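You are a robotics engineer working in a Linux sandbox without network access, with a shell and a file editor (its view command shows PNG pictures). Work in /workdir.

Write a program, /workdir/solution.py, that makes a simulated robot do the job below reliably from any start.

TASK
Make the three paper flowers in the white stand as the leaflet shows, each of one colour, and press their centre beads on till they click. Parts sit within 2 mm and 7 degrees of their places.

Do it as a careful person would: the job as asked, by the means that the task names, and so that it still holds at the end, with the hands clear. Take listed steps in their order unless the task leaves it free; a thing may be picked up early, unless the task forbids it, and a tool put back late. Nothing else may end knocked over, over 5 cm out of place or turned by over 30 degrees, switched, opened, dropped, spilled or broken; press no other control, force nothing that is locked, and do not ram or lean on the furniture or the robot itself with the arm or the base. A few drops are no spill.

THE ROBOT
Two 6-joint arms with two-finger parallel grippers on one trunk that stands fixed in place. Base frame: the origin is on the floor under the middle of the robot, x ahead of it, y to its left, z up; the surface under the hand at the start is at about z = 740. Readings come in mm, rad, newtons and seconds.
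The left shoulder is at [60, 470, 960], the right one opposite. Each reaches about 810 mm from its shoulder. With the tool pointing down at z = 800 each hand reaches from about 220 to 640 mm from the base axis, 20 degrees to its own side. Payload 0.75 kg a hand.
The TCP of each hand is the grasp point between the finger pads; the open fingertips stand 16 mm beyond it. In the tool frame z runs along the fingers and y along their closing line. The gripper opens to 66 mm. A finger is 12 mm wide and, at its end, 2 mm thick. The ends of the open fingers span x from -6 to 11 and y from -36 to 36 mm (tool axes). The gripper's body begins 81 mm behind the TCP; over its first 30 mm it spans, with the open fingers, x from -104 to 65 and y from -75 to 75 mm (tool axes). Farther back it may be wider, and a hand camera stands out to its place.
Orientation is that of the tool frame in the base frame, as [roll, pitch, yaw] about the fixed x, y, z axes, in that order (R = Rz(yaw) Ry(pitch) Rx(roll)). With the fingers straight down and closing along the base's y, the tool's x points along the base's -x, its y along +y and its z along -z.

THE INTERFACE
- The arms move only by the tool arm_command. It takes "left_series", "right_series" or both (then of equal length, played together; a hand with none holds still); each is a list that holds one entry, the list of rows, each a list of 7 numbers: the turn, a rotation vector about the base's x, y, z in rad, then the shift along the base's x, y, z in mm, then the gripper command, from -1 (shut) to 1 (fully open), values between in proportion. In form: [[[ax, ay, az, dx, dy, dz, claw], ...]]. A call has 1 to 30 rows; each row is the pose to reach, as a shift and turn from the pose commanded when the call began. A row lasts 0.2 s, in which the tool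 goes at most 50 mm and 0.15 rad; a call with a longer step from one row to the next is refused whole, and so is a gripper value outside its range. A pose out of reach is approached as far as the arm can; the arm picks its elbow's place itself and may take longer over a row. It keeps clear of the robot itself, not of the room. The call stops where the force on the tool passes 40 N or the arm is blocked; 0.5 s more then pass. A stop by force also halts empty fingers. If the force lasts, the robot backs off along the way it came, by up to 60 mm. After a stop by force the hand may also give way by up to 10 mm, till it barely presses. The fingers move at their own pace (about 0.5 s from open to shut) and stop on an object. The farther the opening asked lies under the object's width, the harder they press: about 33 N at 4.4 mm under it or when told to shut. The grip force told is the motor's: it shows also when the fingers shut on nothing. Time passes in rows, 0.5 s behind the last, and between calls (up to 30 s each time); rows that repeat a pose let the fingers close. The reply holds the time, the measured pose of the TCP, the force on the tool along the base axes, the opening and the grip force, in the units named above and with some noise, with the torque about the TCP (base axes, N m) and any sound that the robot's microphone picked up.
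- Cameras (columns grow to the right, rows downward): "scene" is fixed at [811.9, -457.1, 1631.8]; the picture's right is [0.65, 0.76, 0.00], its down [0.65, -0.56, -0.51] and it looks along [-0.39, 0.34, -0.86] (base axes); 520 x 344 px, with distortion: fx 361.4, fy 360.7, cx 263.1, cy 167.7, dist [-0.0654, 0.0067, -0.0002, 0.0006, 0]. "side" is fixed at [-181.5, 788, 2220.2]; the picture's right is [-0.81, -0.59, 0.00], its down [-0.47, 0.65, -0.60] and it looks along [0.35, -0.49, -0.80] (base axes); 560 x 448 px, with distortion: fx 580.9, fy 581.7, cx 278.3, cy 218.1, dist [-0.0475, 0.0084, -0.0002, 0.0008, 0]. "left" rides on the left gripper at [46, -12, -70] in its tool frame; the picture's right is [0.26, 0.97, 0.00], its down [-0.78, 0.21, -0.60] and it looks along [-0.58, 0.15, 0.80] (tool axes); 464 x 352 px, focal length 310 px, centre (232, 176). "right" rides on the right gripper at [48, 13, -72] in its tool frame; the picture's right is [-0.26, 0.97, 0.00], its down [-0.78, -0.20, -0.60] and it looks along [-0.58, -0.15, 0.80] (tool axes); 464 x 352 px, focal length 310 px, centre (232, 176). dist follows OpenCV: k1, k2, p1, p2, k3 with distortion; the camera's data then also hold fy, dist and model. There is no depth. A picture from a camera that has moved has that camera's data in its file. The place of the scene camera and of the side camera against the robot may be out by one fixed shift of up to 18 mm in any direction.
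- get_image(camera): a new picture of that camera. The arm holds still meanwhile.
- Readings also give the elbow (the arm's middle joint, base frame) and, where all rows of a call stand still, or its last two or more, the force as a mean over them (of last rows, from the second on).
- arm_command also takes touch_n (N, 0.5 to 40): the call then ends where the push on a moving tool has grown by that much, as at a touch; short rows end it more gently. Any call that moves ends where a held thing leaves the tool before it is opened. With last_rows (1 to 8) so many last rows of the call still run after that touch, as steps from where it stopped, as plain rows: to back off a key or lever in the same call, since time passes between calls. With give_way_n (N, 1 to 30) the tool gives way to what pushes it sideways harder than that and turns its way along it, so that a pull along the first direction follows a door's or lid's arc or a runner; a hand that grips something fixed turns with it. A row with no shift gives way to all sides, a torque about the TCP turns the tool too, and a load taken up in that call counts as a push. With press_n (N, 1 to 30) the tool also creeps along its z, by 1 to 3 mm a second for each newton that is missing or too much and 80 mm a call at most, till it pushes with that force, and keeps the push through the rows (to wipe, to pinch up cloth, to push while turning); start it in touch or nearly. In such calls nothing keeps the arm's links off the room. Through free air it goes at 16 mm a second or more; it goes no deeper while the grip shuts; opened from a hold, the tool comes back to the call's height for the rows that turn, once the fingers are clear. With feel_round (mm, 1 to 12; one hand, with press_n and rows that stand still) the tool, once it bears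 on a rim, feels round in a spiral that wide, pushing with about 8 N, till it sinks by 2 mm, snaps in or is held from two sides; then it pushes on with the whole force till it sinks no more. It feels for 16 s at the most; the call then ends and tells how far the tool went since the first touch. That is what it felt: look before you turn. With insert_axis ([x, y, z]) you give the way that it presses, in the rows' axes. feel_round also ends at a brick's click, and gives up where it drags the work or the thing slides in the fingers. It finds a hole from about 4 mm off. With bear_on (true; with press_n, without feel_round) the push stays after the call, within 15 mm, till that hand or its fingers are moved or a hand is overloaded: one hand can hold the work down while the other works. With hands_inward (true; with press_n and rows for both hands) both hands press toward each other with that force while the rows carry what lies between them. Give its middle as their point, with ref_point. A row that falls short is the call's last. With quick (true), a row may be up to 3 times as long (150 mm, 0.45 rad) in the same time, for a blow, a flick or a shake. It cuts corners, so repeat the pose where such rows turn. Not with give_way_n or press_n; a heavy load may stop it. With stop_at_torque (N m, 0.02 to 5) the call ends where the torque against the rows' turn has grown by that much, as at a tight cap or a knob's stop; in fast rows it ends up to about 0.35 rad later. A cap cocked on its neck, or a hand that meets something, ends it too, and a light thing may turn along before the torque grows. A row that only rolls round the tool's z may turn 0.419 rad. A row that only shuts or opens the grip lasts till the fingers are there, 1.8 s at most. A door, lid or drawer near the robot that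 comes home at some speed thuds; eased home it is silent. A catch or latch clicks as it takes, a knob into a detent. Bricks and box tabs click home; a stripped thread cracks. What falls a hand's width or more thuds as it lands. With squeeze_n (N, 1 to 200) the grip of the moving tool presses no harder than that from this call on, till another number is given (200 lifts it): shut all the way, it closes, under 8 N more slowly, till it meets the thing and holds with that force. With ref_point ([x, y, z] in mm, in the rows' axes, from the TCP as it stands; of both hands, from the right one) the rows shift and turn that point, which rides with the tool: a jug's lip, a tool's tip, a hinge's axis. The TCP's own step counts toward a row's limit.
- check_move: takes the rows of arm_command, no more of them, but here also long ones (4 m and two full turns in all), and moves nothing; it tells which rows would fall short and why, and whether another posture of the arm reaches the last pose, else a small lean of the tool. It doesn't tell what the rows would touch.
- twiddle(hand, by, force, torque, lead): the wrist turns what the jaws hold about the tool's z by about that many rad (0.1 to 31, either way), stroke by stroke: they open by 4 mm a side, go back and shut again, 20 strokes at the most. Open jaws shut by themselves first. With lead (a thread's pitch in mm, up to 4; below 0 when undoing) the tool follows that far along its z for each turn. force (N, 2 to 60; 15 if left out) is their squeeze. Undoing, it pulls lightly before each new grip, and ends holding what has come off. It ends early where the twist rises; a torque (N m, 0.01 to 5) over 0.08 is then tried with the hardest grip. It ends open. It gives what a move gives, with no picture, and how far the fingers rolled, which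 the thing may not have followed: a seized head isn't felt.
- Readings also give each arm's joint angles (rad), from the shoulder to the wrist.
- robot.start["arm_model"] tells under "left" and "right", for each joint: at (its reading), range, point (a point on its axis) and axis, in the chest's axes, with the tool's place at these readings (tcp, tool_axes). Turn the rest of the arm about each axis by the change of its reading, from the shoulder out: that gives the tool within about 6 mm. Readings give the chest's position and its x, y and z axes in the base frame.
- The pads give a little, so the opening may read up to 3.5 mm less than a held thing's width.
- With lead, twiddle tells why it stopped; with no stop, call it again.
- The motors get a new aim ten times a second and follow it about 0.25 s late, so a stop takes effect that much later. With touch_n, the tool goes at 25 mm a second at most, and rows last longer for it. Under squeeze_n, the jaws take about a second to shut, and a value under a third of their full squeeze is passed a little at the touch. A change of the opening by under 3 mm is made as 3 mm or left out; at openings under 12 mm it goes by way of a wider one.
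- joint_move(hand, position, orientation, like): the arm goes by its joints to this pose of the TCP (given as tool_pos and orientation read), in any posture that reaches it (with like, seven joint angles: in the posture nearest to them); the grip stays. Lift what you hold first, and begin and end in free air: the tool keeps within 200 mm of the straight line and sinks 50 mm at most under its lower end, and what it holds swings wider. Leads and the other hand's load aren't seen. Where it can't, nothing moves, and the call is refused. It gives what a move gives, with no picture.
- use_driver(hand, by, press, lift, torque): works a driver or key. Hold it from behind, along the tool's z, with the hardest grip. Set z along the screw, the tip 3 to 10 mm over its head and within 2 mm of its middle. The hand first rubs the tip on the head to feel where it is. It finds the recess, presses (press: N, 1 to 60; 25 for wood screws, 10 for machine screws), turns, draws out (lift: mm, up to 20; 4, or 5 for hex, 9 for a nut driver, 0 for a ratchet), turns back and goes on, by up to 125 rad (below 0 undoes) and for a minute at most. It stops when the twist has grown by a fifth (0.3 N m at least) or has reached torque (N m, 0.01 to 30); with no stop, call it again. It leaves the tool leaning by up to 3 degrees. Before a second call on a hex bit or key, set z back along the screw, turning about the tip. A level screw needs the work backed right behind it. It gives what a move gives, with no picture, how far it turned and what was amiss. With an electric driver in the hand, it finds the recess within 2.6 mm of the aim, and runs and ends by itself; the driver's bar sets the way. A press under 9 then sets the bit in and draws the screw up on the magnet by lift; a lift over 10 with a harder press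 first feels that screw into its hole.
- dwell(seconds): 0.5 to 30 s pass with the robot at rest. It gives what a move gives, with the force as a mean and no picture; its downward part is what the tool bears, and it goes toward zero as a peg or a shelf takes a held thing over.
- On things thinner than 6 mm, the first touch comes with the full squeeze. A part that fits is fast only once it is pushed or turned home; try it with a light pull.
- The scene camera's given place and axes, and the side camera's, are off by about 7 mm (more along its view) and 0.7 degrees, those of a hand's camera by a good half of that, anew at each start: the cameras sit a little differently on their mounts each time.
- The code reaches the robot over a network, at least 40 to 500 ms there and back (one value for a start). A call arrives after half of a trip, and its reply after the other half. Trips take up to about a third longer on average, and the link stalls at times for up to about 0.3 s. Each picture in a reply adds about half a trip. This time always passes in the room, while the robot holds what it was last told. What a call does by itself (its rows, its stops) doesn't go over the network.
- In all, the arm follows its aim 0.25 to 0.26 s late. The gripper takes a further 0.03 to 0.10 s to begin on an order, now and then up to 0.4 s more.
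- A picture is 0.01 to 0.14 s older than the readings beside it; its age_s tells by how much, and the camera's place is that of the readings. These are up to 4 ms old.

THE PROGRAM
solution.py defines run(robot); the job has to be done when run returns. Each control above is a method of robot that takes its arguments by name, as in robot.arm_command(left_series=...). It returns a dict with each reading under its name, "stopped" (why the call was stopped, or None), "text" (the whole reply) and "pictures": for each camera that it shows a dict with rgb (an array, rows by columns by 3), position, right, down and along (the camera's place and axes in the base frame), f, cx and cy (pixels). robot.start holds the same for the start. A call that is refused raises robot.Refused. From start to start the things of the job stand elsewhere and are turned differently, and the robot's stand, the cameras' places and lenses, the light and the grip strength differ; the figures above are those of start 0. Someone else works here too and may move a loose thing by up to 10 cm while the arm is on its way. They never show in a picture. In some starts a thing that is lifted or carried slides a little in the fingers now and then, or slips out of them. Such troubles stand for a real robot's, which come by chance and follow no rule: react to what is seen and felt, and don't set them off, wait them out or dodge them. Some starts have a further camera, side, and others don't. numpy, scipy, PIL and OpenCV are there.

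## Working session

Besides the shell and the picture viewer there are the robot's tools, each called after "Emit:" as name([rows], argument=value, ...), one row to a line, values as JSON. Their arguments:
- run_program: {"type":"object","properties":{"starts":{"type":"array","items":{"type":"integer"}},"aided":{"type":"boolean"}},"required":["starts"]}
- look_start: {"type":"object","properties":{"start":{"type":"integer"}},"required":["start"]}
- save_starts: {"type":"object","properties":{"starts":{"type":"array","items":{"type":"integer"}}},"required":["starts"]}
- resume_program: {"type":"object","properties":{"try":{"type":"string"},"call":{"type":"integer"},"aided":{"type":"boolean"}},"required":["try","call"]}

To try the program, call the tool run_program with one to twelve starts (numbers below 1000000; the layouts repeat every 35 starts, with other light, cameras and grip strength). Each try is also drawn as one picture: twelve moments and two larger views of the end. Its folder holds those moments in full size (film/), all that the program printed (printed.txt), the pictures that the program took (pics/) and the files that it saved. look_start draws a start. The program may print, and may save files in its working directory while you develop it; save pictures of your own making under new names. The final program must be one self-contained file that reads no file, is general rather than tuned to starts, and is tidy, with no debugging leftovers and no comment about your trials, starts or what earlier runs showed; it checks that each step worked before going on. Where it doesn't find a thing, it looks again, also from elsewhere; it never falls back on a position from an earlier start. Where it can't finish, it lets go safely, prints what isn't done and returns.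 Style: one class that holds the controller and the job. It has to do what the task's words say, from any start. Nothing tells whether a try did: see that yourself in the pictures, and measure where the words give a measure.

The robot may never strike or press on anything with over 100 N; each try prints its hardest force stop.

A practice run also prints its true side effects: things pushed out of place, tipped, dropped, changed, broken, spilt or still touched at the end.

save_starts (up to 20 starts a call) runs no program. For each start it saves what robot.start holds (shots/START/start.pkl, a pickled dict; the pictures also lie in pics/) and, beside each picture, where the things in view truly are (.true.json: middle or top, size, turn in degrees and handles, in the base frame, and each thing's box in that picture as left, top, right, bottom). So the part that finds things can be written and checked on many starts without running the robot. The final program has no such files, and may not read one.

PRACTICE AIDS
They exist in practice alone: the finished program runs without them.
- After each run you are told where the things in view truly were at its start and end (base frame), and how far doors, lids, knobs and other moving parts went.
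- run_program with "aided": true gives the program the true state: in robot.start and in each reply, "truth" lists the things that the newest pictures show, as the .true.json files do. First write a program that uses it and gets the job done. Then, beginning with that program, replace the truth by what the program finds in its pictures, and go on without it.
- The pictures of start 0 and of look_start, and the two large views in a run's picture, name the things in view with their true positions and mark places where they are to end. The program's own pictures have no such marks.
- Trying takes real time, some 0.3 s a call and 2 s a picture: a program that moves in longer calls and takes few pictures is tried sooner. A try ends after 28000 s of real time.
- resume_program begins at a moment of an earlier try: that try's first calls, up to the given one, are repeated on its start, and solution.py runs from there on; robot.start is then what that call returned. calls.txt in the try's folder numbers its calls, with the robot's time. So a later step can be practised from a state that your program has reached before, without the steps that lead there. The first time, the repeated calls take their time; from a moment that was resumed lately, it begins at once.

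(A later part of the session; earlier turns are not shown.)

```bash
cd /workdir; cat src/c1_vision.py src/c2_find.py
```

```text
# ---------------------------------------------------------------- seeing

def blur(image, sigma):
    return cv2.GaussianBlur(np.asarray(image, np.float32), (0, 0), sigma)


def grow(mask, pixels):
    """Widens a mask by so many pixels, or narrows it if that is below zero."""
    disc = cv2.getStructuringElement(cv2.MORPH_ELLIPSE, (2 * abs(pixels) + 1,) * 2)
    return (cv2.dilate if pixels > 0 else cv2.erode)(mask.astype(np.uint8), disc) > 0


def white_of(rgb):
    """The colour of the brightest neutral things in a picture."""
    pixels = cv2.blur(rgb.astype(np.float32), (5, 5)).reshape(-1, 3)
    floor = pixels.min(1)
    return np.median(pixels[floor >= np.percentile(floor, 94)], 0)


def colour_mask(shot, colour):
    """Pixels of one hue, whatever their brightness."""
    if colour not in shot.masks:
        smooth = blur(shot.image, 0.8) + 0.015
        red, blue = np.log(smooth[..., 0] / smooth[..., 1]), np.log(smooth[..., 2] / smooth[..., 1])
        hue, least = np.radians(TINTS[colour][0]), TINTS[colour][1]
        strength = red * np.cos(hue) + blue * np.sin(hue)
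        stray = np.abs(blue * np.cos(hue) - red * np.sin(hue))
        shot.masks[colour] = ((strength > least) & (stray < 0.04 + 0.24 * strength)
                              & (smooth.max(2) > 0.08) & shot.clear)
    return shot.masks[colour]


def blobs(mask, least):
    """The mask's connected patches, each as an array of (column, row)."""
    count, labels = cv2.connectedComponents(grow(grow(mask, 1), -1).astype(np.uint8))
    sizes = np.bincount(labels.ravel(), minlength=count)
    return [np.argwhere(labels == k)[:, ::-1].astype(float) for k in range(1, count) if sizes[k] >= least]


def project(shot, points):
    local = apply(invert(shot.pose), points)
    return local[..., :2] / np.maximum(local[..., 2:], 5.0) * shot.focal + shot.centre


def rays(shot, pixels):
    flat = (np.asarray(pixels, float) - shot.centre) / shot.focal
    return np.concatenate([flat, np.ones_like(flat[..., :1])], -1) @ shot.pose[:3, :3].T


def on_level(shot, pixels, height):
    """Where the pixels' rays meet a level plane."""
    eye, ways = shot.pose[:3, 3], rays(shot, pixels)
    return eye + ways * ((height - eye[2]) / np.minimum(ways[..., 2], -0.05))[..., None]


def scale_at(shot, point):
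    """Pixels a millimetre at a point."""
    return shot.focal / max(apply(invert(shot.pose), point)[2], 5.0)


def window(shot, points, margin):
    """The part of the picture round some points, as left, top, right, bottom."""
    pixels, size = project(shot, points), shot.image.shape[1::-1]
    low = np.clip(pixels.min(0) - margin, 0, size).astype(int)
    return (*low, *np.clip(pixels.max(0) + margin + 1, 0, size).astype(int))


def crop(image, box):
    return image[box[1]:box[3], box[0]:box[2]]


def render(shot, shape, pose, box, sigma=1.0):
    """How much of each pixel in the box the shape covers."""
    size, fine = (box[2] - box[0], box[3] - box[1]), 3
    pixels = ((project(shot, apply(pose, shape.points)) - box[:2] + 0.5) * fine - 0.5) * 16
    pieces = np.split(np.round(pixels).astype(np.int32), shape.cuts)
    canvas = np.zeros((size[1] * fine, size[0] * fine), np.uint8)
    for piece in pieces[:shape.solids]:
        cv2.fillConvexPoly(canvas, cv2.convexHull(piece), 255, 8, 4)
    for piece in pieces[shape.solids:shape.solids + shape.sheets]:
        cv2.fillPoly(canvas, [piece], 255, 8, 4)
    rims = pieces[shape.solids + shape.sheets:]
    for pair in zip(rims[::2], rims[1::2]):
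        area, common = cv2.intersectConvexConvex(*(cv2.convexHull(rim.astype(np.float32)) for rim in pair))
        if area > 0:
            cv2.fillConvexPoly(canvas, np.round(common).astype(np.int32), 0, 8, 4)
    return blur(cv2.resize(canvas, size, interpolation=cv2.INTER_AREA), sigma) / 255


def unmix(image, model, clear):
    """Each pixel's share of the thing's colour against the colour beside it, and how sure that is."""
    def local_colour(where):
        weight = (where & clear).astype(np.float32)
        return blur(image * weight[..., None], 2.5) / (blur(weight, 2.5)[..., None] + 1e-6), blur(weight, 2.5) > 0.01

    (inner, has_inner), (outer, has_outer) = local_colour(model > 0.88), local_colour(model < 0.06)
    ii, io, oo = (inner * inner).sum(2), (inner * outer).sum(2), (outer * outer).sum(2)
    pi, po = (image * inner).sum(2), (image * outer).sum(2)
    slack = 2e-3 * ii * oo / (ii + oo + 1e-6) + 1e-5
    ii, io, oo, pi, po = ii + slack, io + slack, oo + slack, pi + slack, po + slack
    own, other = np.maximum(pi * oo - po * io, 0), np.maximum(po * ii - pi * io, 0)
    contrast = (ii * oo - io * io) / np.maximum(ii, oo)
    return own / (own + other + 1e-12), contrast / (contrast + 0.03 ** 2) * (has_inner & has_outer & clear)


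def fit(shape, colours, pose, shots, trust=(30.0, 0.6, 1.0), stages=(3.0, 1.5, 0, 0)):
    """Moves a shape till its outline matches the pictures.

    A stage above zero matches the colour masks blurred by so many pixels, a zero the fine edges.
    Trust is the expected error of the given pose: place (mm), tilt and spin (rad).
    Returns the pose and the share of the outline's area that still disagrees.
    """
    first, miss = pose, 9.0
    stiffness = np.diag(1 / np.array([trust[0]] * 3 + [trust[1]] * 2 + [trust[2]]) ** 2)

    def moved(start, step):
        axes = start[:3, :3] @ turn(step[3:])
        return frame(apply(start, shape.centre) + step[:3] - axes @ shape.centre, axes)

    for stage in stages:
        sigma, views = max(stage, 1.0), []
        for shot in shots:
            box = window(shot, apply(pose, shape.points), 6 + 3 * stage)
            if min(box[2] - box[0], box[3] - box[1]) < 10:
                continue
            clear = crop(shot.clear, box)
            mask = crop(np.any([colour_mask(shot, colour) for colour in colours], 0), box)
            if stage:
                seen, weight = blur(mask, sigma) / (blur(clear, sigma) + 1e-6), clear.astype(np.float32)
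            else:
                seen, weight = unmix(crop(shot.image, box), render(shot, shape, pose, box), clear)
            views.append((shot, box, seen, weight, mask))
        if not views:
            return pose, 9.0
        pixel = sigma / scale_at(views[0][0], apply(pose, shape.centre))
        probes = np.diag([0.6 * pixel] * 3 + [2.5 * pixel / shape.size] * 3)
        for _ in range(4 if stage else 2):
            gone = np.r_[apply(pose, shape.centre) - apply(first, shape.centre),
                         first[:3, :3].T @ turn_between(first, pose)]
            normal, pull = stiffness.copy(), -stiffness @ gone
            for shot, box, seen, weight, _ in views:
                error = seen - render(shot, shape, pose, box, sigma)
                slopes = np.array([(render(shot, shape, moved(pose, probe), box, sigma)
                                    - render(shot, shape, moved(pose, -probe), box, sigma)).ravel() / (2 * probe.sum())
                                   for probe in probes])
                weighted = slopes * (4 * sigma * weight / (1 + (error / 0.4) ** 2)).ravel()
                normal += weighted @ slopes.T
                pull += weighted @ error.ravel()
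            step = np.linalg.solve(normal, pull)
            step /= max(1.0, length(step[3:]) / 0.3)
            pose = moved(pose, step)
            if (np.abs(step) < 0.3 * probes.diagonal()).all():
                break
    wrong = total = 0.0
    for shot, box, _, _, mask in views:
        model, clear = render(shot, shape, pose, box), crop(shot.clear, box)
        near = grow(model > 0.5, 4) & clear
        wrong += np.clip(np.abs(blur(mask, 1.0) - model) * 2 - 0.5, 0, 1)[near].sum()
        total += model[clear].sum()
    return pose, wrong / total if total > 20 else 9.0


def petal_guesses(shot, colour):
    """Flat-lying cups or collars that could explain the patches of one colour."""
    guesses = []
    for pixels in blobs(colour_mask(shot, colour), 60):
        spots = on_level(shot, pixels, BOARD_Z + 6)
        middle = spots.mean(0)
        offsets = (spots - middle)[:, :2]
        radii = length(offsets)
        reach = np.percentile(radii, 97) * 1.03
        if not 10 < reach < 38:
            continue
        outer = radii > 0.75 * reach
        spin = np.angle((radii[outer] ** 4 * np.exp(6j * heading(offsets[outer]))).sum()) / 6
        kinds = ["collar"] if colour == "green" else sorted(CUPS, key=lambda k: abs(np.log(SHAPES[k].radius / reach)))
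        guesses.append((kinds[0], frame(middle - 6 * UP, rotation(2, spin))))
    return guesses


def sample(image, pixels, outside=0):
    """The image's values at the pixels."""
    columns, rows = np.moveaxis(np.round(np.clip(pixels, -9, 9999)).astype(int), -1, 0)
    inside = (columns >= 0) & (columns < image.shape[1]) & (rows >= 0) & (rows < image.shape[0])
    values = image[np.where(inside, rows, 0), np.where(inside, columns, 0)]
    values[~inside] = outside
    return values


def shown(shot, shape, pose):
    """The share of a shape that is in the picture and not behind a finger."""
    return sample(shot.clear, project(shot, apply(pose, shape.points))).mean()


def without(shot, *bodies):
    """The same picture with the convex hulls of some sets of points left out."""
    hidden = np.zeros(shot.clear.shape, np.uint8)
    for points in bodies:
        if apply(invert(shot.pose), points)[:, 2].max() > 5:
            cv2.fillConvexPoly(hidden, cv2.convexHull(np.round(project(shot, points)).astype(np.int32)), 1)
    clear = shot.clear & (hidden == 0)
    return Record(**{**vars(shot), "clear": clear, "masks": {name: mask & clear for name, mask in shot.masks.items()}})


# ---------------------------------------------------------------- finding things

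# The table is mapped on a level grid, with x along the rows and y along the columns.
CELL = 2.0
GRID = np.stack(np.meshgrid(np.arange(200, 841, CELL), np.arange(-560, 561, CELL), indexing="ij"), -1)


def from_above(shots, picture_of, height):
    """What each picture shows at the grid's points at one height; NaN where it doesn't show them."""
    views = []
    for shot in shots:
        to_world = np.array([[0, CELL, GRID[0, 0, 0]], [CELL, 0, GRID[0, 0, 1]], [0, 0, height], [0, 0, 1]])
        lens = np.array([[shot.focal, 0, shot.centre[0]], [0, shot.focal, shot.centre[1]], [0, 0, 1]])
        picture = np.where(shot.clear, picture_of(shot), np.nan).astype(np.float32)
        views.append(cv2.warpPerspective(picture, lens @ invert(shot.pose)[:3] @ to_world, GRID.shape[1::-1],
                                         flags=cv2.WARP_INVERSE_MAP | cv2.INTER_LINEAR, borderValue=np.nan))
    return np.array(views)


def mean_view(shots, picture_of, height):
    """The mean of the views from above; it fades to zero where few pictures see."""
    views = from_above(shots, picture_of, height)
    return (np.nansum(views, 0) / (np.isfinite(views).sum(0) + 0.25)).astype(np.float32)


def votes(shots, colour, height):
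    return mean_view(shots, lambda shot: colour_mask(shot, colour), height)


def edge_view(shots, height):
    """The slopes, along x and y, of how much the table looks like white board."""
    def whiteness(shot):
        logs = np.log(blur(shot.image, 1.0) + 0.03)
        return logs[..., 0] - 0.5 * logs[..., 1]

    views = from_above(shots, whiteness, height)
    slopes = [np.clip(np.gradient(views, axis=axis), -0.05, 0.05) / 0.05 for axis in (1, 2)]
    return [(np.nansum(slope, 0) / (np.isfinite(slope).sum(0) + 0.5)).astype(np.float32) for slope in slopes]


def best_match(maps, pattern, reach, angles, allowed=True):
    """The level pose at which a pattern, a function of its own coordinates and its angle, fits the maps best."""
    steps = np.arange(-(reach // CELL), reach // CELL + 1) * CELL
    offsets = np.stack(np.meshgrid(steps, steps, indexing="ij"), -1)

    def attempt(angle):
        kernels = pattern(*np.moveaxis(offsets @ rotation(2, angle)[:2, :2], -1, 0), angle)
        score = sum(cv2.filter2D(values, -1, np.float32(kernel), borderType=cv2.BORDER_CONSTANT)
                    for values, kernel in zip(maps, kernels))
        cell = np.unravel_index(np.argmax(np.where(allowed, score, -np.inf)), score.shape)
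        return score[cell], angle, cell

    coarse = max(map(attempt, angles))[1]
    score, angle, cell = max(map(attempt, coarse + (angles[1] - angles[0]) * np.linspace(-0.6, 0.6, 7)))
    return score, frame([*GRID[cell], 0], rotation(2, angle))


def outline_pattern(half_u, half_v):
    """The inward slopes along the edges of a bright rectangle."""
    def pattern(u, v, angle):
        along_u = -np.sign(u) * np.exp(-((np.abs(u) - half_u) / 3) ** 2) * (np.abs(v) < half_v)
        along_v = -np.sign(v) * np.exp(-((np.abs(v) - half_v) / 3) ** 2) * (np.abs(u) < half_u)
        total = np.abs(along_u).sum() + np.abs(along_v).sum()
        return np.tensordot(rotation(2, angle)[:2, :2], [along_u, along_v], 1) / total
    return pattern


def card_pattern(u, v, _):
    beyond = np.maximum(np.abs(u) - 98, np.abs(v) - 27)
    inside, border = beyond < 0, (beyond > 0) & (beyond < 6)
    return [inside / inside.sum() - 0.5 * border / border.sum()]


def find_boards(shots):
    slopes, angles = edge_view(shots, BOARD_Z), np.radians(np.arange(-15, 16, 1.5))
    found = [best_match(slopes, outline_pattern(*BOARD_HALF), 190, angles, GRID[..., 1] * MIRROR[side] > 100)
             for side in SIDES]
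    return [pose for _, pose in found]


def find_easel(shots):
    """The middle of the leaflet's lower edge, with x pointing into it."""
    def pattern(u, v, angle):
        edge = np.exp(-(u / 4) ** 2) * (np.abs(v) < 205)
        return np.multiply.outer([np.cos(angle), np.sin(angle)], edge / edge.sum())

    allowed = (GRID[..., 0] > 600) & (np.abs(GRID[..., 1]) < 200)
    return best_match(edge_view(shots, TABLE_Z + 3), pattern, 210, np.radians(np.arange(-30, 31, 1.5)), allowed)[1]


def easel_body(easel):
    """The corners of the space that the leaflet and its prop take up."""
    return apply(easel, np.r_[box_corners((-3, 190), (-215, 215), [TABLE_Z]), box_corners((125, 145), (-215, 215), [1005])])


def find_card(shots, height, allowed=True):
    """The pose of the card's upper face if it lies level at that height, else None."""
    score, pose = best_match([votes(shots, "green", height)], card_pattern, 112, np.radians(np.arange(0, 180, 4)), allowed)
    return shifted(pose, height * UP) if score > 0.45 else None


def dots(shot, size):
    """How much darker each pixel is than its surroundings, for spots up to a size in pixels."""
    grey = blur(shot.image.mean(2), 0.7)
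    around = cv2.morphologyEx(grey, cv2.MORPH_CLOSE, cv2.getStructuringElement(cv2.MORPH_ELLIPSE, (size | 1,) * 2))
    return 1 - grey / (around + 1e-3)


def find_bare_stand(shots, allowed=True):
    """The stand by its three holes and its outline."""
    def holes(shot):
        return dots(shot, int(16 * shot.focal / (shot.pose[2, 3] - STAND_Z)))

    def pattern(u, v, angle):
        spots = sum(np.exp(-((u - k * PITCH) ** 2 + v ** 2) / 3 ** 2) for k in (-1, 0, 1))
        plain = (np.abs(u) < 95) & (np.abs(v) < 22)
        return [spots / spots.sum() - 3 * plain / plain.sum(), *outline_pattern(105, 34)(u, v, angle)]

    maps = [mean_view(shots, holes, STAND_Z - 3), *edge_view(shots, STAND_Z)]
    score, pose = best_match(maps, pattern, 116, np.radians(np.arange(0, 180, 3)), allowed)
    return shifted(pose, STAND_Z * UP) if score > 0.35 else None


def peaks(values, least, apart, most):
    """The places of a map's highest peaks."""
    values, places = values.copy(), []
    while values.max() > least and len(places) < most:
        places.append(GRID[np.unravel_index(np.argmax(values), values.shape)])
        values[length(GRID - places[-1]) < apart] = 0
    return places


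def best_views(shots, shape, pose, count=3):
    """The pictures that show the most of a shape, largest."""
    worth = [shown(shot, shape, pose) ** 4 * scale_at(shot, pose[:3, 3]) for shot in shots]
    return [shots[k] for k in np.argsort(worth)[::-1][:count] if shown(shots[k], shape, pose) > 0.5]


def resting(shape, place, axes):
    """The pose of a shape with its middle over a place and its lowest point at about the boards' height."""
    pose = frame([*place, 0] - axes @ shape.centre, axes)
    return shifted(pose, (BOARD_Z - 3 - lowest(shape, pose)) * UP)


def lowest(shape, pose):
    return apply(pose, shape.points)[:, 2].min()


def lying_guesses(kind):
    """Rounds of orientations that a loose part may have, the likeliest first."""
    quarters = np.arange(4) * np.pi / 2
    if kind == "bead":
        return [[np.eye(3), *(rotation(2, quarters + 0.4) @ rotation(1, np.pi / 2))]]
    if kind == "stem":
        return [rotation(2, np.arange(16) * np.pi / 8) @ rotation(1, np.pi / 2)]
    spins = rotation(2, np.arange(3) * SIXTH / 3)
    return [spins, [rotation(2, a) @ rotation(1, 0.6) @ spin for a in quarters for spin in spins[:2]],
            spins @ rotation(1, np.pi)]


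def fit_loose(kinds, colour, place, shots):
    """The best fit, as (miss, kind, pose), of a part that lies on the table near a place, any way round."""
    shape = SHAPES[kinds[0]]
    views = best_views(shots, shape, resting(shape, place, np.eye(3)))
    trust = (8.0, 0.6, 1e-3 if kinds[0] in ("bead", "stem") else 1.0)
    best = 9.0, None, None
    for doubt, guesses in zip((0.0, 0.01, 0.06), lying_guesses(kinds[0])):
        if not views or best[0] < 0.08 or 0.7 < best[0] < 9:
            break
        tries = [(*fit(SHAPES[kind], [colour], resting(SHAPES[kind], place, axes), views[:2], trust, (2.5,)), kind)
                 for kind in kinds for axes in guesses]
        for pose, _, kind in sorted(tries, key=lambda attempt: attempt[1])[:2]:
            pose, miss = fit(SHAPES[kind], [colour], pose, views, trust, (1.2, 0))
            if miss + doubt < best[0] and TABLE_Z - 7 < lowest(SHAPES[kind], pose) < BOARD_Z + 14:
                best = miss + doubt, kind, pose
    return best


def find_loose(shots, colour, kinds, allowed, count):
    """Up to so many parts of one colour that lie on the table, as (kind, pose)."""
    found, kinds = [], list(kinds)
    seen = votes(shots, colour, BOARD_Z + 4) * allowed
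    for _ in range(count + 3):
        likely = blur(seen, 2) - blur(seen, 9) if kinds == ["bead"] else blur(seen, 7 / CELL)
        if len(found) == count or likely.max() < 0.1:
            break
        place = GRID[np.unravel_index(np.argmax(likely), likely.shape)]
        miss, kind, pose = fit_loose(kinds, colour, place, shots)
        seen[length(GRID - place) < 12] = 0
        if miss < (0.3 if kind in ("bead", "stem") else 0.2):
            found.append((kind, pose))
            for *spot, _, radius in as_balls(kind, pose):
                seen[length(GRID - spot) < radius + 8] = 0
            if kind in CUPS:
                kinds.remove(kind)
    return found


def block_under(foot):
    return foot[:3, 3] * [1, 1, 0] + box_corners((-12, 12), (-12, 12), (BOARD_Z, BOARD_Z + BLOCK))


def find_standing_stems(shots):
    """Stems that stand in their blocks."""
    shaft = np.mean([votes(shots, "green", BOARD_Z + height) for height in (35, 50, 65, 80, 92)], 0)
    block = blur(votes(shots, "wood", BOARD_Z + BLOCK - 4), 3)
    seen = (blur(shaft, 0.7) - blur(shaft, 4)) * (block > 0.15)
    return [frame([*place, BOARD_Z]) for place in peaks(seen, 0.28, 25, 3)]


def smooth_sample(image, pixels):
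    pixels = np.asarray(pixels, np.float32).reshape(len(pixels), -1, 2)
    return cv2.remap(image, pixels[..., 0], pixels[..., 1], cv2.INTER_LINEAR, borderMode=cv2.BORDER_REPLICATE)


def find_hole(shot, guess, reach):
    """The middle of a countersunk hole of the stand within reach of a guess, at the guess's height, or None."""
    shade = np.log(blur(shot.image.mean(2), 0.5) + 0.02)
    outward = ring(1, 0, count=32)

    def rim(places, radius, sunk):
        inner, outer = (project(shot, places[:, None] + outward * (radius + step) - sunk * UP) for step in (-0.35, 0.35))
        rise = np.tanh((smooth_sample(shade, outer) - smooth_sample(shade, inner)) / 0.15)
        return (rise * sample(shot.clear, outer)).mean(1)

    for span, step in ((reach, 0.4), (0.5, 0.08)):
        steps = np.arange(-span, span + 0.01, step)
        places = guess + box_corners(steps, steps, [0])
        scores = rim(places, 4.1, 0.9) + 0.7 * rim(places, 5.15, 0)
        guess = places[np.argmax(scores)]
    print('hole score', scores.max().round(2))
    return guess if scores.max() > 0.5 else None


def find_pin(shot, guess, reach):
    """The middle of a pin's bright top within reach of a guess, at the guess's height, or None."""
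    logs = np.log(blur(shot.image, 0.5) + 0.03)
    outward = ring(1, 0, count=32)
    for span, step in ((reach, 0.35), (0.45, 0.075)):
        steps = np.arange(-span, span + 0.01, step)
        places = guess + box_corners(steps, steps, [0])
        inner, outer, top = (project(shot, places[:, None] + outward * radius - sunk * UP)
                             for radius, sunk in ((2.15, 0.7), (2.85, 1.0), (1.0, 0.0)))
        edge = np.tanh(length(smooth_sample(logs, outer) - smooth_sample(logs, inner)) / 0.3) * sample(shot.clear, outer)
        red, green, blue = np.moveaxis(smooth_sample(logs, top).mean(1), -1, 0)
        wooden = np.exp(-((red - green - 0.1) / 0.16) ** 2 - ((blue - green + 0.17) / 0.2) ** 2)
        scores = edge.mean(1) * np.sqrt(wooden) * np.clip((green + 1.6) / 0.8, 0, 1)
        guess = places[np.argmax(scores)]
    print('pin score', scores.max().round(2), np.round([a[np.argmax(scores)] for a in (red - green, blue - green, green)], 2))
    return guess if scores.max() > 0.3 else None


def meeting_point(sightings, height, doubt):
    """Where the rays from pictures through points meet, at about a known height."""
    normal, pull = np.outer(UP, UP) / doubt ** 2, UP * height / doubt ** 2
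    for shot, point in sightings:
        way = unit(point - shot.pose[:3, 3])
        across = (np.eye(3) - np.outer(way, way)) / 0.2 ** 2
        normal, pull = normal + across, pull + across @ point
    return np.linalg.solve(normal, pull)


def stalk_view(shot, pose, *clutter):
    """A picture made fit for matching a stem's green part: its shoulder counts even before the fingers, its pin doesn't."""
    everything = Record(**{**vars(shot), "clear": np.ones_like(shot.clear), "masks": {}})
    shoulder = ~without(everything, apply(pose, ring(10, SHOULDER_Z))).clear
    everything.clear = without(shot, *clutter).clear | (shoulder & ~grow(shot.clear, 5))
    return without(everything, apply(pose, rings((3.3, SHOULDER_Z), (3.5, STEM + 1))))
```

```bash
cd /workdir; cat src/d_head.py src/e_calib.py src/f_move.py
```

```text
# ---------------------------------------------------------------- the job

# How far joint offsets, link lengths, base place, base tilt, camera place and camera turn may be off.
ARM_ERRORS = np.array([.015, .015, .015, .06, .04, .06, 3, 3, 4, 4, 4, .006, .006, .5, .5, .5, .004, .004, .004])
FINGERTIPS = np.array([3.6, 0.0, 16.0])
# By how much a joint typically leads its command after moving up (first row) or down its range.
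FRICTION_BAND = np.array([[-5.5, 8.5, 1, -2, 0.8, -4.5], [5.5, 36.5, 18, 2, 5.2, 4.5]]) * 1e-3
# Where each hand looks at the whole table from: x, y, z, the lean's azimuth off the radial one, its tilt (degrees).
OVERVIEW = {
    "left": ((480, 385, 1105, 15, 35), (405, 200, 1020, 20, 40), (490, 260, 980, 30, 50), (335, -80, 975, 35, 50),
             (290, 105, 1000, 110, 50), (330, 330, 960, 175, 15), (300, 425, 1075, 160, 15),
             (465, 385, 1030, -170, 20), (480, 315, 1020, -160, 20), (445, 155, 990, -140, 15)),
    "right": ((470, -415, 1065, -20, 30), (550, -410, 1035, -15, 45), (545, -235, 1010, -25, 50),
              (385, -85, 980, -20, 50), (310, 110, 1035, -50, 50), (440, -115, 1080, -75, 30),
              (530, -300, 990, -110, 35), (370, -50, 985, -145, 5), (480, -240, 985, 200, 5), (300, -205, 1050, 150, 20)),
}


class Florist:
    """Controls both arms and does the job."""

    def __init__(self, robot):
        self.robot = robot
        self.arms = {}
        for side in SIDES:
            picture = robot.start["pictures"][side]
            axes = Rotation.from_matrix(np.transpose([picture[name] for name in ("right", "down", "along")]))
            tool = forward(side, read_joints(robot.start, side))
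            self.arms[side] = Record(mount=invert(tool) @ frame(picture["position"], axes.as_matrix()),
                                     white=white_of(picture["rgb"]), aim=tool, grip=1.0, band=FRICTION_BAND.copy(),
                                     synced=False, parked=False, held=None)
            self.set_errors(side, np.zeros(len(ARM_ERRORS)), [])
        self.take_readings(robot.start)
        self.overview = []
        self.parts = []
        self.fixtures = np.zeros((0, 4))
        self.stand = None


    # ------------------------------------------------------------ calibration

    def arm_parts(self, side, errors=None):
        """An arm's true base, joint offsets, link lengths and camera mount."""
        arm = self.arms[side]
        e = (arm.errors if errors is None else errors) * ARM_ERRORS
        base = frame(SHOULDER[side] + e[8:11], turn([e[11], e[12], 0])) @ frame(-SHOULDER[side])
        mount = frame(FINGERTIPS + e[13:16], turn(e[16:19])) @ frame(-FINGERTIPS) @ arm.mount
        return Record(base=base, offsets=e[:6], links=LINKS + [e[6], e[7], 0], mount=mount)

    def tool_pose(self, side, joints=None, model=None):
        """Where the tool truly is at these joint readings."""
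        model = model or self.arms[side].model
        joints = self.arms[side].joints if joints is None else joints
        return model.base @ forward(side, joints + model.offsets, model.links)

    def joints_for(self, side, pose):
        """The joint readings at which the tool truly has this pose."""
        model = self.arms[side].model
        return inverse(side, invert(model.base) @ pose, model.links) - model.offsets

    def set_errors(self, side, errors, shots):
        arm = self.arms[side]
        arm.errors = errors
        arm.model = self.arm_parts(side)
        for shot in shots:
            if shot.side == side:
                shot.tool = self.tool_pose(side, shot.joints)
                shot.pose = shot.tool @ arm.model.mount

    def find_fingers(self, side, shots):
        """Places the camera on the hand by the outline of the open fingers, which stay dark in all pictures."""
        arm = self.arms[side]
        dark = np.max([shot.image for shot in shots], 0).max(2) < 0.48
        filled = np.zeros(dark.shape, np.uint8)
        for pixels in blobs(grow(grow(dark, -3), 3), 3000):
            cv2.fillConvexPoly(filled, cv2.convexHull(pixels.astype(np.int32)), 1)
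        view = Record(**vars(shots[0]))
        view.pose, view.clear = arm.mount, np.zeros(dark.shape, bool)
        view.clear[:270, 25:-25] = True
        view.masks = {"finger": grow(filled, -3) | (dark & grow(filled, 3))}
        pose, miss = fit(finger_shape(OPEN, roots=False), ["finger"], frame(), [view], (8, 5e-4, 5e-4), (10, 4, 1.5, 1))
        if miss > 0.05:
            return False
        arm.mount = invert(pose) @ arm.mount
        self.set_errors(side, arm.errors, shots)
        for shot in shots:
            shot.clear, shot.masks = self.past_fingers(shot), {}
        return True

    def past_fingers(self, shot):
        """The pixels that the fingers leave free."""
        height, width = shot.image.shape[:2]
        return ~grow(render(shot, finger_shape(shot.opening), shot.tool, (0, 0, width, height)) > 0.3, 2)

    @staticmethod
    def landmarks_in(shots):
        """Cups and collars that are wholly in view, as points in the cameras' frames."""
        marks = []
        for shot in shots:
            for colour in (*COLOURS, "green"):
                for kind, guess in petal_guesses(shot, colour):
                    shape = SHAPES[kind]
                    if shown(shot, shape, guess) < 0.85:
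                        continue
                    pose, miss = fit(shape, [colour], guess, [shot], stages=(2.5, 0, 0))
                    if miss < 0.06 and shown(shot, shape, pose) > 0.93:
                        marks.append(Record(shot=shot, colour=colour, lift=shape.centre[2], level=pose[2, 2] > 0.985,
                                            local=apply(invert(shot.pose) @ pose, shape.centre)))
        return marks

    def guess_wrist(self, side, marks):
        """The wrist offsets at which the pictures agree best on where the landmarks lie."""
        steps = np.arange(-3.5, 3.6, 0.45)
        tries = np.zeros((len(steps) ** 3, 6))
        tries[:, 3:] = box_corners(steps, steps, steps)
        joints = np.array([mark.shot.joints for mark in marks]) + (tries * ARM_ERRORS[:6])[:, None]
        cameras = forward(side, joints) @ self.arms[side].mount
        ways = (cameras[..., :3, :3] @ np.array([mark.local for mark in marks])[..., None])[..., 0]
        spots = cameras[..., :2, 3] + ways[..., :2] * (BOARD_Z + 4 - cameras[..., 2:3, 3]) / ways[..., 2:]
        score = -0.05 * (tries ** 2).sum(1)
        for i, a in enumerate(marks):
            for j, b in enumerate(marks[:i]):
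                if a.colour == b.colour and a.shot is not b.shot:
                    score += np.exp(-(length(spots[:, i] - spots[:, j]) / 12) ** 2)
        return np.r_[tries[np.argmax(score)], np.zeros(len(ARM_ERRORS) - 6)]

    def adjust(self, marks, gate, use_range):
        """Fits both arms' errors and the landmarks' places to all sightings; returns each arm's good sightings."""
        groups = []
        for mark in marks:
            spot = on_level(mark.shot, project(mark.shot, apply(mark.shot.pose, mark.local)), BOARD_Z + 4)
            near = [g for g in groups if g.colour == mark.colour and length(np.mean(g.spots, 0) - spot) < gate]
            if not near:
                near = [Record(colour=mark.colour, spots=[], marks=[])]
                groups += near
            near[0].spots.append(spot)
            near[0].marks.append(mark)
        groups = [g for g in groups if len(g.marks) > 1]
        if not groups:
            return {side: 0 for side in SIDES}
        seen = {side: [(k, mark) for k, g in enumerate(groups) for mark in g.marks if mark.shot.side == side]
                for side in SIDES}
        lifts = np.array([np.median([mark.lift for mark in g.marks]) for g in groups])
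        level = np.array([np.mean([mark.level for mark in g.marks]) > 0.6 for g in groups])
        floors, doubt, count = np.full(len(groups), BOARD_Z - 2), np.full(len(groups), 5.0), len(ARM_ERRORS)

        def misfits(x, side):
            if not seen[side]:
                return np.zeros((0, 3))
            model = self.arm_parts(side, x[SIDES.index(side) * count:][:count])
            cameras = self.tool_pose(side, np.array([mark.shot.joints for _, mark in seen[side]]), model) @ model.mount
            places = x[2 * count:].reshape(-1, 3)[[k for k, _ in seen[side]]]
            due, got = apply(invert(cameras), places[:, None])[:, 0], np.array([mark.local for _, mark in seen[side]])
            return np.c_[(due[:, :2] / due[:, 2:] - got[:, :2] / got[:, 2:]) / 1e-3,
                         (due[:, 2] / got[:, 2] - 1) / 0.02 * use_range]

        def residuals(x, softness):
            errors = np.concatenate([misfits(x, side) for side in SIDES])
            squared = (errors ** 2).sum(1, keepdims=True) / softness ** 2 + 1e-9
            return np.r_[(errors * np.sqrt(np.log1p(squared) / squared)).ravel(), x[:2 * count],
                         (x[2 * count + 2::3] - lifts - floors) / doubt]

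        x = np.r_[self.arms["left"].errors, self.arms["right"].errors, np.ravel([np.mean(g.spots, 0) for g in groups])]
        for softness in (30, 8, 3):
            x = least_squares(residuals, x, args=(softness,), method="lm", ftol=1e-4).x
        if use_range:
            feet, tries = x[2 * count + 2::3] - lifts, np.linspace(-6, 6, 49)[:, None]
            nearest = np.where(feet + tries > (TABLE_Z + BOARD_Z) / 2, BOARD_Z, TABLE_Z)
            closeness = np.exp(-((feet + tries - nearest) / 1.2) ** 2) * level
            best = np.argmax(closeness.sum(1) - 0.01 * tries[:, 0] ** 2)
            floors, doubt = nearest[best], np.where(closeness[best] > 0.2, 0.7, 8.0)
            x = least_squares(residuals, x, args=(3,), method="lm", ftol=1e-4).x
        for k, side in enumerate(SIDES):
            self.set_errors(side, x[k * count:][:count], self.overview)
        return {side: int((length(misfits(x, side)) < 4).sum()) for side in SIDES}

    def calibrate(self):
        """Learns from the overview how far each arm and camera truly is from its readings."""
        marks = self.landmarks_in(self.overview)
        for side in SIDES:
            own = [mark for mark in marks if mark.shot.side == side]
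            if len(own) < 6:
                return False
            self.set_errors(side, self.guess_wrist(side, own), self.overview)
        self.adjust(marks, 25, False)
        return min(self.adjust(self.landmarks_in(self.overview), 10, True).values()) >= 9
    # ------------------------------------------------------------ moving

    def take_readings(self, reply):
        self.reply = reply
        for side, arm in self.arms.items():
            arm.joints, arm.opening = read_joints(reply, side), reply[side + "_grip_width"]

    def send(self, side, aims, **options):
        """Plays commanded poses, one a row; returns False if the robot stopped on the way."""
        arm = self.arms[side]
        arm.parked = False
        for first in range(0, len(aims), 21):
            batch = aims[first:first + 21]
            rows = [[*map(float, turn_between(arm.aim, aim)), *map(float, aim[:3, 3] - arm.aim[:3, 3]), arm.grip]
                    for aim in batch]
            self.take_readings(self.robot.arm_command(**{side + "_series": [rows]}, **options))
            arm.aim = batch[-1]
            if self.reply["stopped"]:
                arm.aim, arm.synced = forward(side, arm.joints - arm.band.mean(0)), False
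                return False
        return True

    def jump(self, side, aim):
        """Goes through free air to a commanded pose, which makes the arm's aim known exactly."""
        self.take_readings(self.robot.joint_move(
            hand=side, position=aim[:3, 3].tolist(), like=joint_readings(side, inverse(side, aim)),
            orientation=Rotation.from_matrix(aim[:3, :3]).as_euler("xyz").tolist()))
        self.arms[side].aim, self.arms[side].synced = aim, True

    def set_opening(self, side, opening):
        """Sets the opening that the next rows ask for."""
        self.arms[side].grip = float(np.clip(2 * opening / OPEN - 1, -1, 1))

    def follow(self, side, path):
        """Moves along a finely sampled path of joint readings, with the commands leading by the friction."""
        arm = self.arms[side]
        lead, commands = np.clip(path[0] - inverse(side, arm.aim), *arm.band), []
        for before, joints in zip(path, path[1:]):
            lead = np.clip(lead - 4 * (joints - before), *arm.band)
            commands.append(joints - lead)
        aims, rows = forward(side, np.array(commands)), [arm.aim]
        for k, aim in enumerate(aims[1:]):
            left = length(aims[-1, :3, 3] - aim[:3, 3])
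            if (length(aim[:3, 3] - rows[-1][:3, 3]) > min(46, 10 + 0.8 * left)
                    or length(turn_between(rows[-1], aim)) > 0.145):
                rows.append(aims[k])
        return self.send(side, rows[1:] + [aims[-1]] * 2)

    def path_through(self, side, poses):
        """Joint readings from the present ones through true poses, finely sampled."""
        knots = [self.arms[side].joints, *(self.joints_for(side, pose) for pose in poses)]
        pieces = [np.linspace(a, b, int(np.abs((b - a) * [1, 1, 1, .5, .5, .4]).sum() / 0.006) + 2)[1:]
                  for a, b in zip(knots, knots[1:])]
        return np.concatenate([knots[:1], *pieces])

    def travel(self, side, pose):
        """Takes the tool to a pose by the lowest way that has room, arriving from above."""
        arm, other = self.arms[side], SIDES[1 - SIDES.index(side)]
        if not self.arms[other].parked:
            self.park(other)
        if not arm.synced:
            self.jump(side, arm.aim)
        start, obstacles, best = self.tool_pose(side), self.obstacles(), None
        opening = max(arm.opening, (arm.grip + 1) * OPEN / 2)
        enough = min(22, self.room(side, np.array([start, pose]), opening, obstacles).min() - 2)
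        for height in (0, 830, 880, 930, 980, 1030):
            rise = np.arange(start[2, 3] + 25, height + 25, 25) - start[2, 3]
            fall = np.arange(pose[2, 3] + 12, max(height + 25, pose[2, 3] + 13), 25)[::-1] - pose[2, 3]
            knots = [shifted(start, up * UP) for up in rise] + [shifted(pose, up * UP) for up in fall]
            path = self.path_through(side, [within_reach(side, knot) for knot in knots] + [pose])
            poses = self.tool_pose(side, path[::5])
            away = np.minimum(*(length((poses - end)[:, :3].reshape(-1, 12) * np.tile([80, 80, 80, 1], 3))
                                for end in (start, pose)))
            spare = (self.room(side, poses, opening, obstacles) - np.minimum(enough + 0.15 * away, 25)).min()
            if best is None or spare > best[0]:
                best = spare, path
            if spare >= 0:
                break
        return self.follow(side, best[1])

    def park(self, side):
        """Takes a hand out of the other's way."""
        arm = self.arms[side]
        other = self.arms[SIDES[1 - SIDES.index(side)]]
        other_parked, other.parked = other.parked, True
        rest = frame([290, 450 * MIRROR[side], 1080], leaning(np.pi, 0))
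        if self.overview:
            rest = rest @ frame(axes=rotation(2, np.clip(arm.joints[5], -2.4, 2.4)))
            self.travel(side, rest)
        else:
            self.jump(side, rest)
        arm.parked, other.parked = True, other_parked

    def best_aim(self, side, joints, aim, goal, point, seconds):
        """The next command that most surely brings a point of the tool to its place in the goal pose."""
        arm = self.arms[side]
        wanted = self.joints_for(side, goal)
        step = wanted - joints
        lead = arm.band.mean(0) - np.clip(step / 0.003, -1, 1) * (arm.band[1] - arm.band[0]) / 2
        fresh = forward(side, wanted - lead)
        if length(turn_between(aim, fresh)) < 0.02:
            fresh = frame(fresh[:3, 3], aim[:3, :3])
        weights = np.array([1, 1, 0.3])
        levers = weights @ jacobian(side, wanted)[:3] ** 2
        draws = np.random.default_rng(0).normal(size=(600, 3))
        draws[0] = 0
        for spread in (3.0, 1.0, 0.3):
            tries = shifted(fresh, draws * spread * [1, 1, 1.5])
            rests, variances = after_friction(joints, inverse(side, tries), arm.band, seconds)
            misses = apply(self.tool_pose(side, rests), point) - apply(goal, point)
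            best = np.argmin(misses ** 2 @ weights + variances @ levers)
            fresh = tries[best]
        return fresh, rests[best]

    def glide(self, side, goal, point=FINGERTIPS, pace=8.0, **options):
        """Moves straight to a near pose in one call, so many mm a row, allowing for the joints' friction."""
        arm = self.arms[side]
        start, before = self.tool_pose(side), arm.joints
        swing = turn_between(start, goal)
        way = apply(goal, point) - apply(start, point)
        count = int(max(length(way) / pace, length(swing) / 0.08)) + 1
        joints, aims = before, [arm.aim]
        for k in range(1, count + 1):
            axes = turn(swing * k / count) @ start[:3, :3]
            pose = frame(apply(start, point) + way * k / count - axes @ point, axes)
            aim, joints = self.best_aim(side, joints, aims[-1], pose, point, 1.2 if k == count else 0.2)
            aims.append(aim)
        if not self.send(side, aims[1:] + aims[-1:], **options):
            return False
        lead, step = arm.joints - inverse(side, arm.aim), arm.joints - before
        edge = np.where(step > 0, arm.band[0], arm.band[1])
        surprise = np.where(np.abs(step) > 0.004, lead - edge, lead - np.clip(lead, *arm.band))
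        surprise = np.clip(surprise, -0.006, 0.006)
        arm.band += surprise * np.where([step > 0, step <= 0], 0.45, 0.3)
        arm.band += (FRICTION_BAND - arm.band) * 0.03
        return True

    def steer(self, side, goal, point=FINGERTIPS, within=(1.0, 1.0), tries=4, pace=8.0):
        """Glides, and corrects, till the tool's point is within so many mm of its place, sideways and in height."""
        for k in range(tries + 1):
            miss = apply(self.tool_pose(side), point) - apply(goal, point)
            if length(miss[:2]) < within[0] and abs(miss[2]) < within[1]:
                return True
            if k == tries or not self.glide(side, goal, point, pace):
                return False

    def obstacles(self, but=None):
        """All that is known to stand on the table, as balls: x, y, z, radius."""
        held = [arm.held.part for arm in self.arms.values() if arm.held]
        things = [thing for thing in [self.stand, *self.parts]
                  if thing and thing.pose is not None and not any(thing is other for other in [but, *held])]
        return np.concatenate([self.fixtures, *(as_balls(thing.kind, thing.pose) for thing in things)])

    def room(self, side, poses, opening, obstacles, load=True):
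        """For each pose, the least gap from the hand and its load to the obstacles and the boards."""
        held = self.arms[side].held if load else None
        lowest = apply(poses, hand_corners(opening))[..., 2].min(-1) - BOARD_Z
        if load:
            lowest = np.minimum(lowest, apply(poses, FINGERTIPS)[:, 2] - BOARD_Z - 4)
        gaps = [lowest]
        wrists = apply(poses, [0, 0, -90])
        pairs = np.nonzero(length(obstacles[:, :3] - wrists[:, None]) < 200)
        local = np.einsum("nij,ni->nj", poses[pairs[0], :3, :3], obstacles[pairs[1], :3] - poses[pairs[0], :3, 3])
        near = hand_gap(local, opening)
        if held:
            shape = SHAPES[held.part.kind]
            inside = apply(invert(held.pose), local)
            beyond = np.maximum(np.abs(inside - shape.centre) - np.ptp(shape.points, axis=0) / 2, 0)
            near = np.minimum(near, length(beyond))
            gaps.append(apply(poses @ held.pose, shape.balls[:, :3])[..., 2].min(-1) - BOARD_Z - 4)
        gaps = np.min(gaps, 0)
        np.minimum.at(gaps, pairs[0], near - obstacles[pairs[1], 3])
        return gaps

    def look(self, side):
        """A picture from the hand's camera, with the camera's true place."""
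        arm, picture = self.arms[side], self.robot.get_image(camera=side)["pictures"][side]
        shot = Record(side=side, image=(picture["rgb"] / arm.white).astype(np.float32), joints=arm.joints,
                      opening=arm.opening, focal=picture["f"], centre=np.array([picture["cx"], picture["cy"]]) - 0.5,
                      tool=self.tool_pose(side), masks={})
        shot.pose = shot.tool @ arm.model.mount
        shot.clear = self.past_fingers(shot)
        arm.shot = shot
        return shot

    def look_round(self, side):
        """Takes one hand's pictures of the whole table."""
        shots = []
        self.set_opening(side, OPEN)
        for *place, azimuth, tilt in OVERVIEW[side]:
            azimuth = np.radians(azimuth) + heading(place - SHOULDER[side])
            self.travel(side, frame(place, leaning(azimuth, np.radians(tilt))))
            shots.append(self.look(side))
        return shots
```

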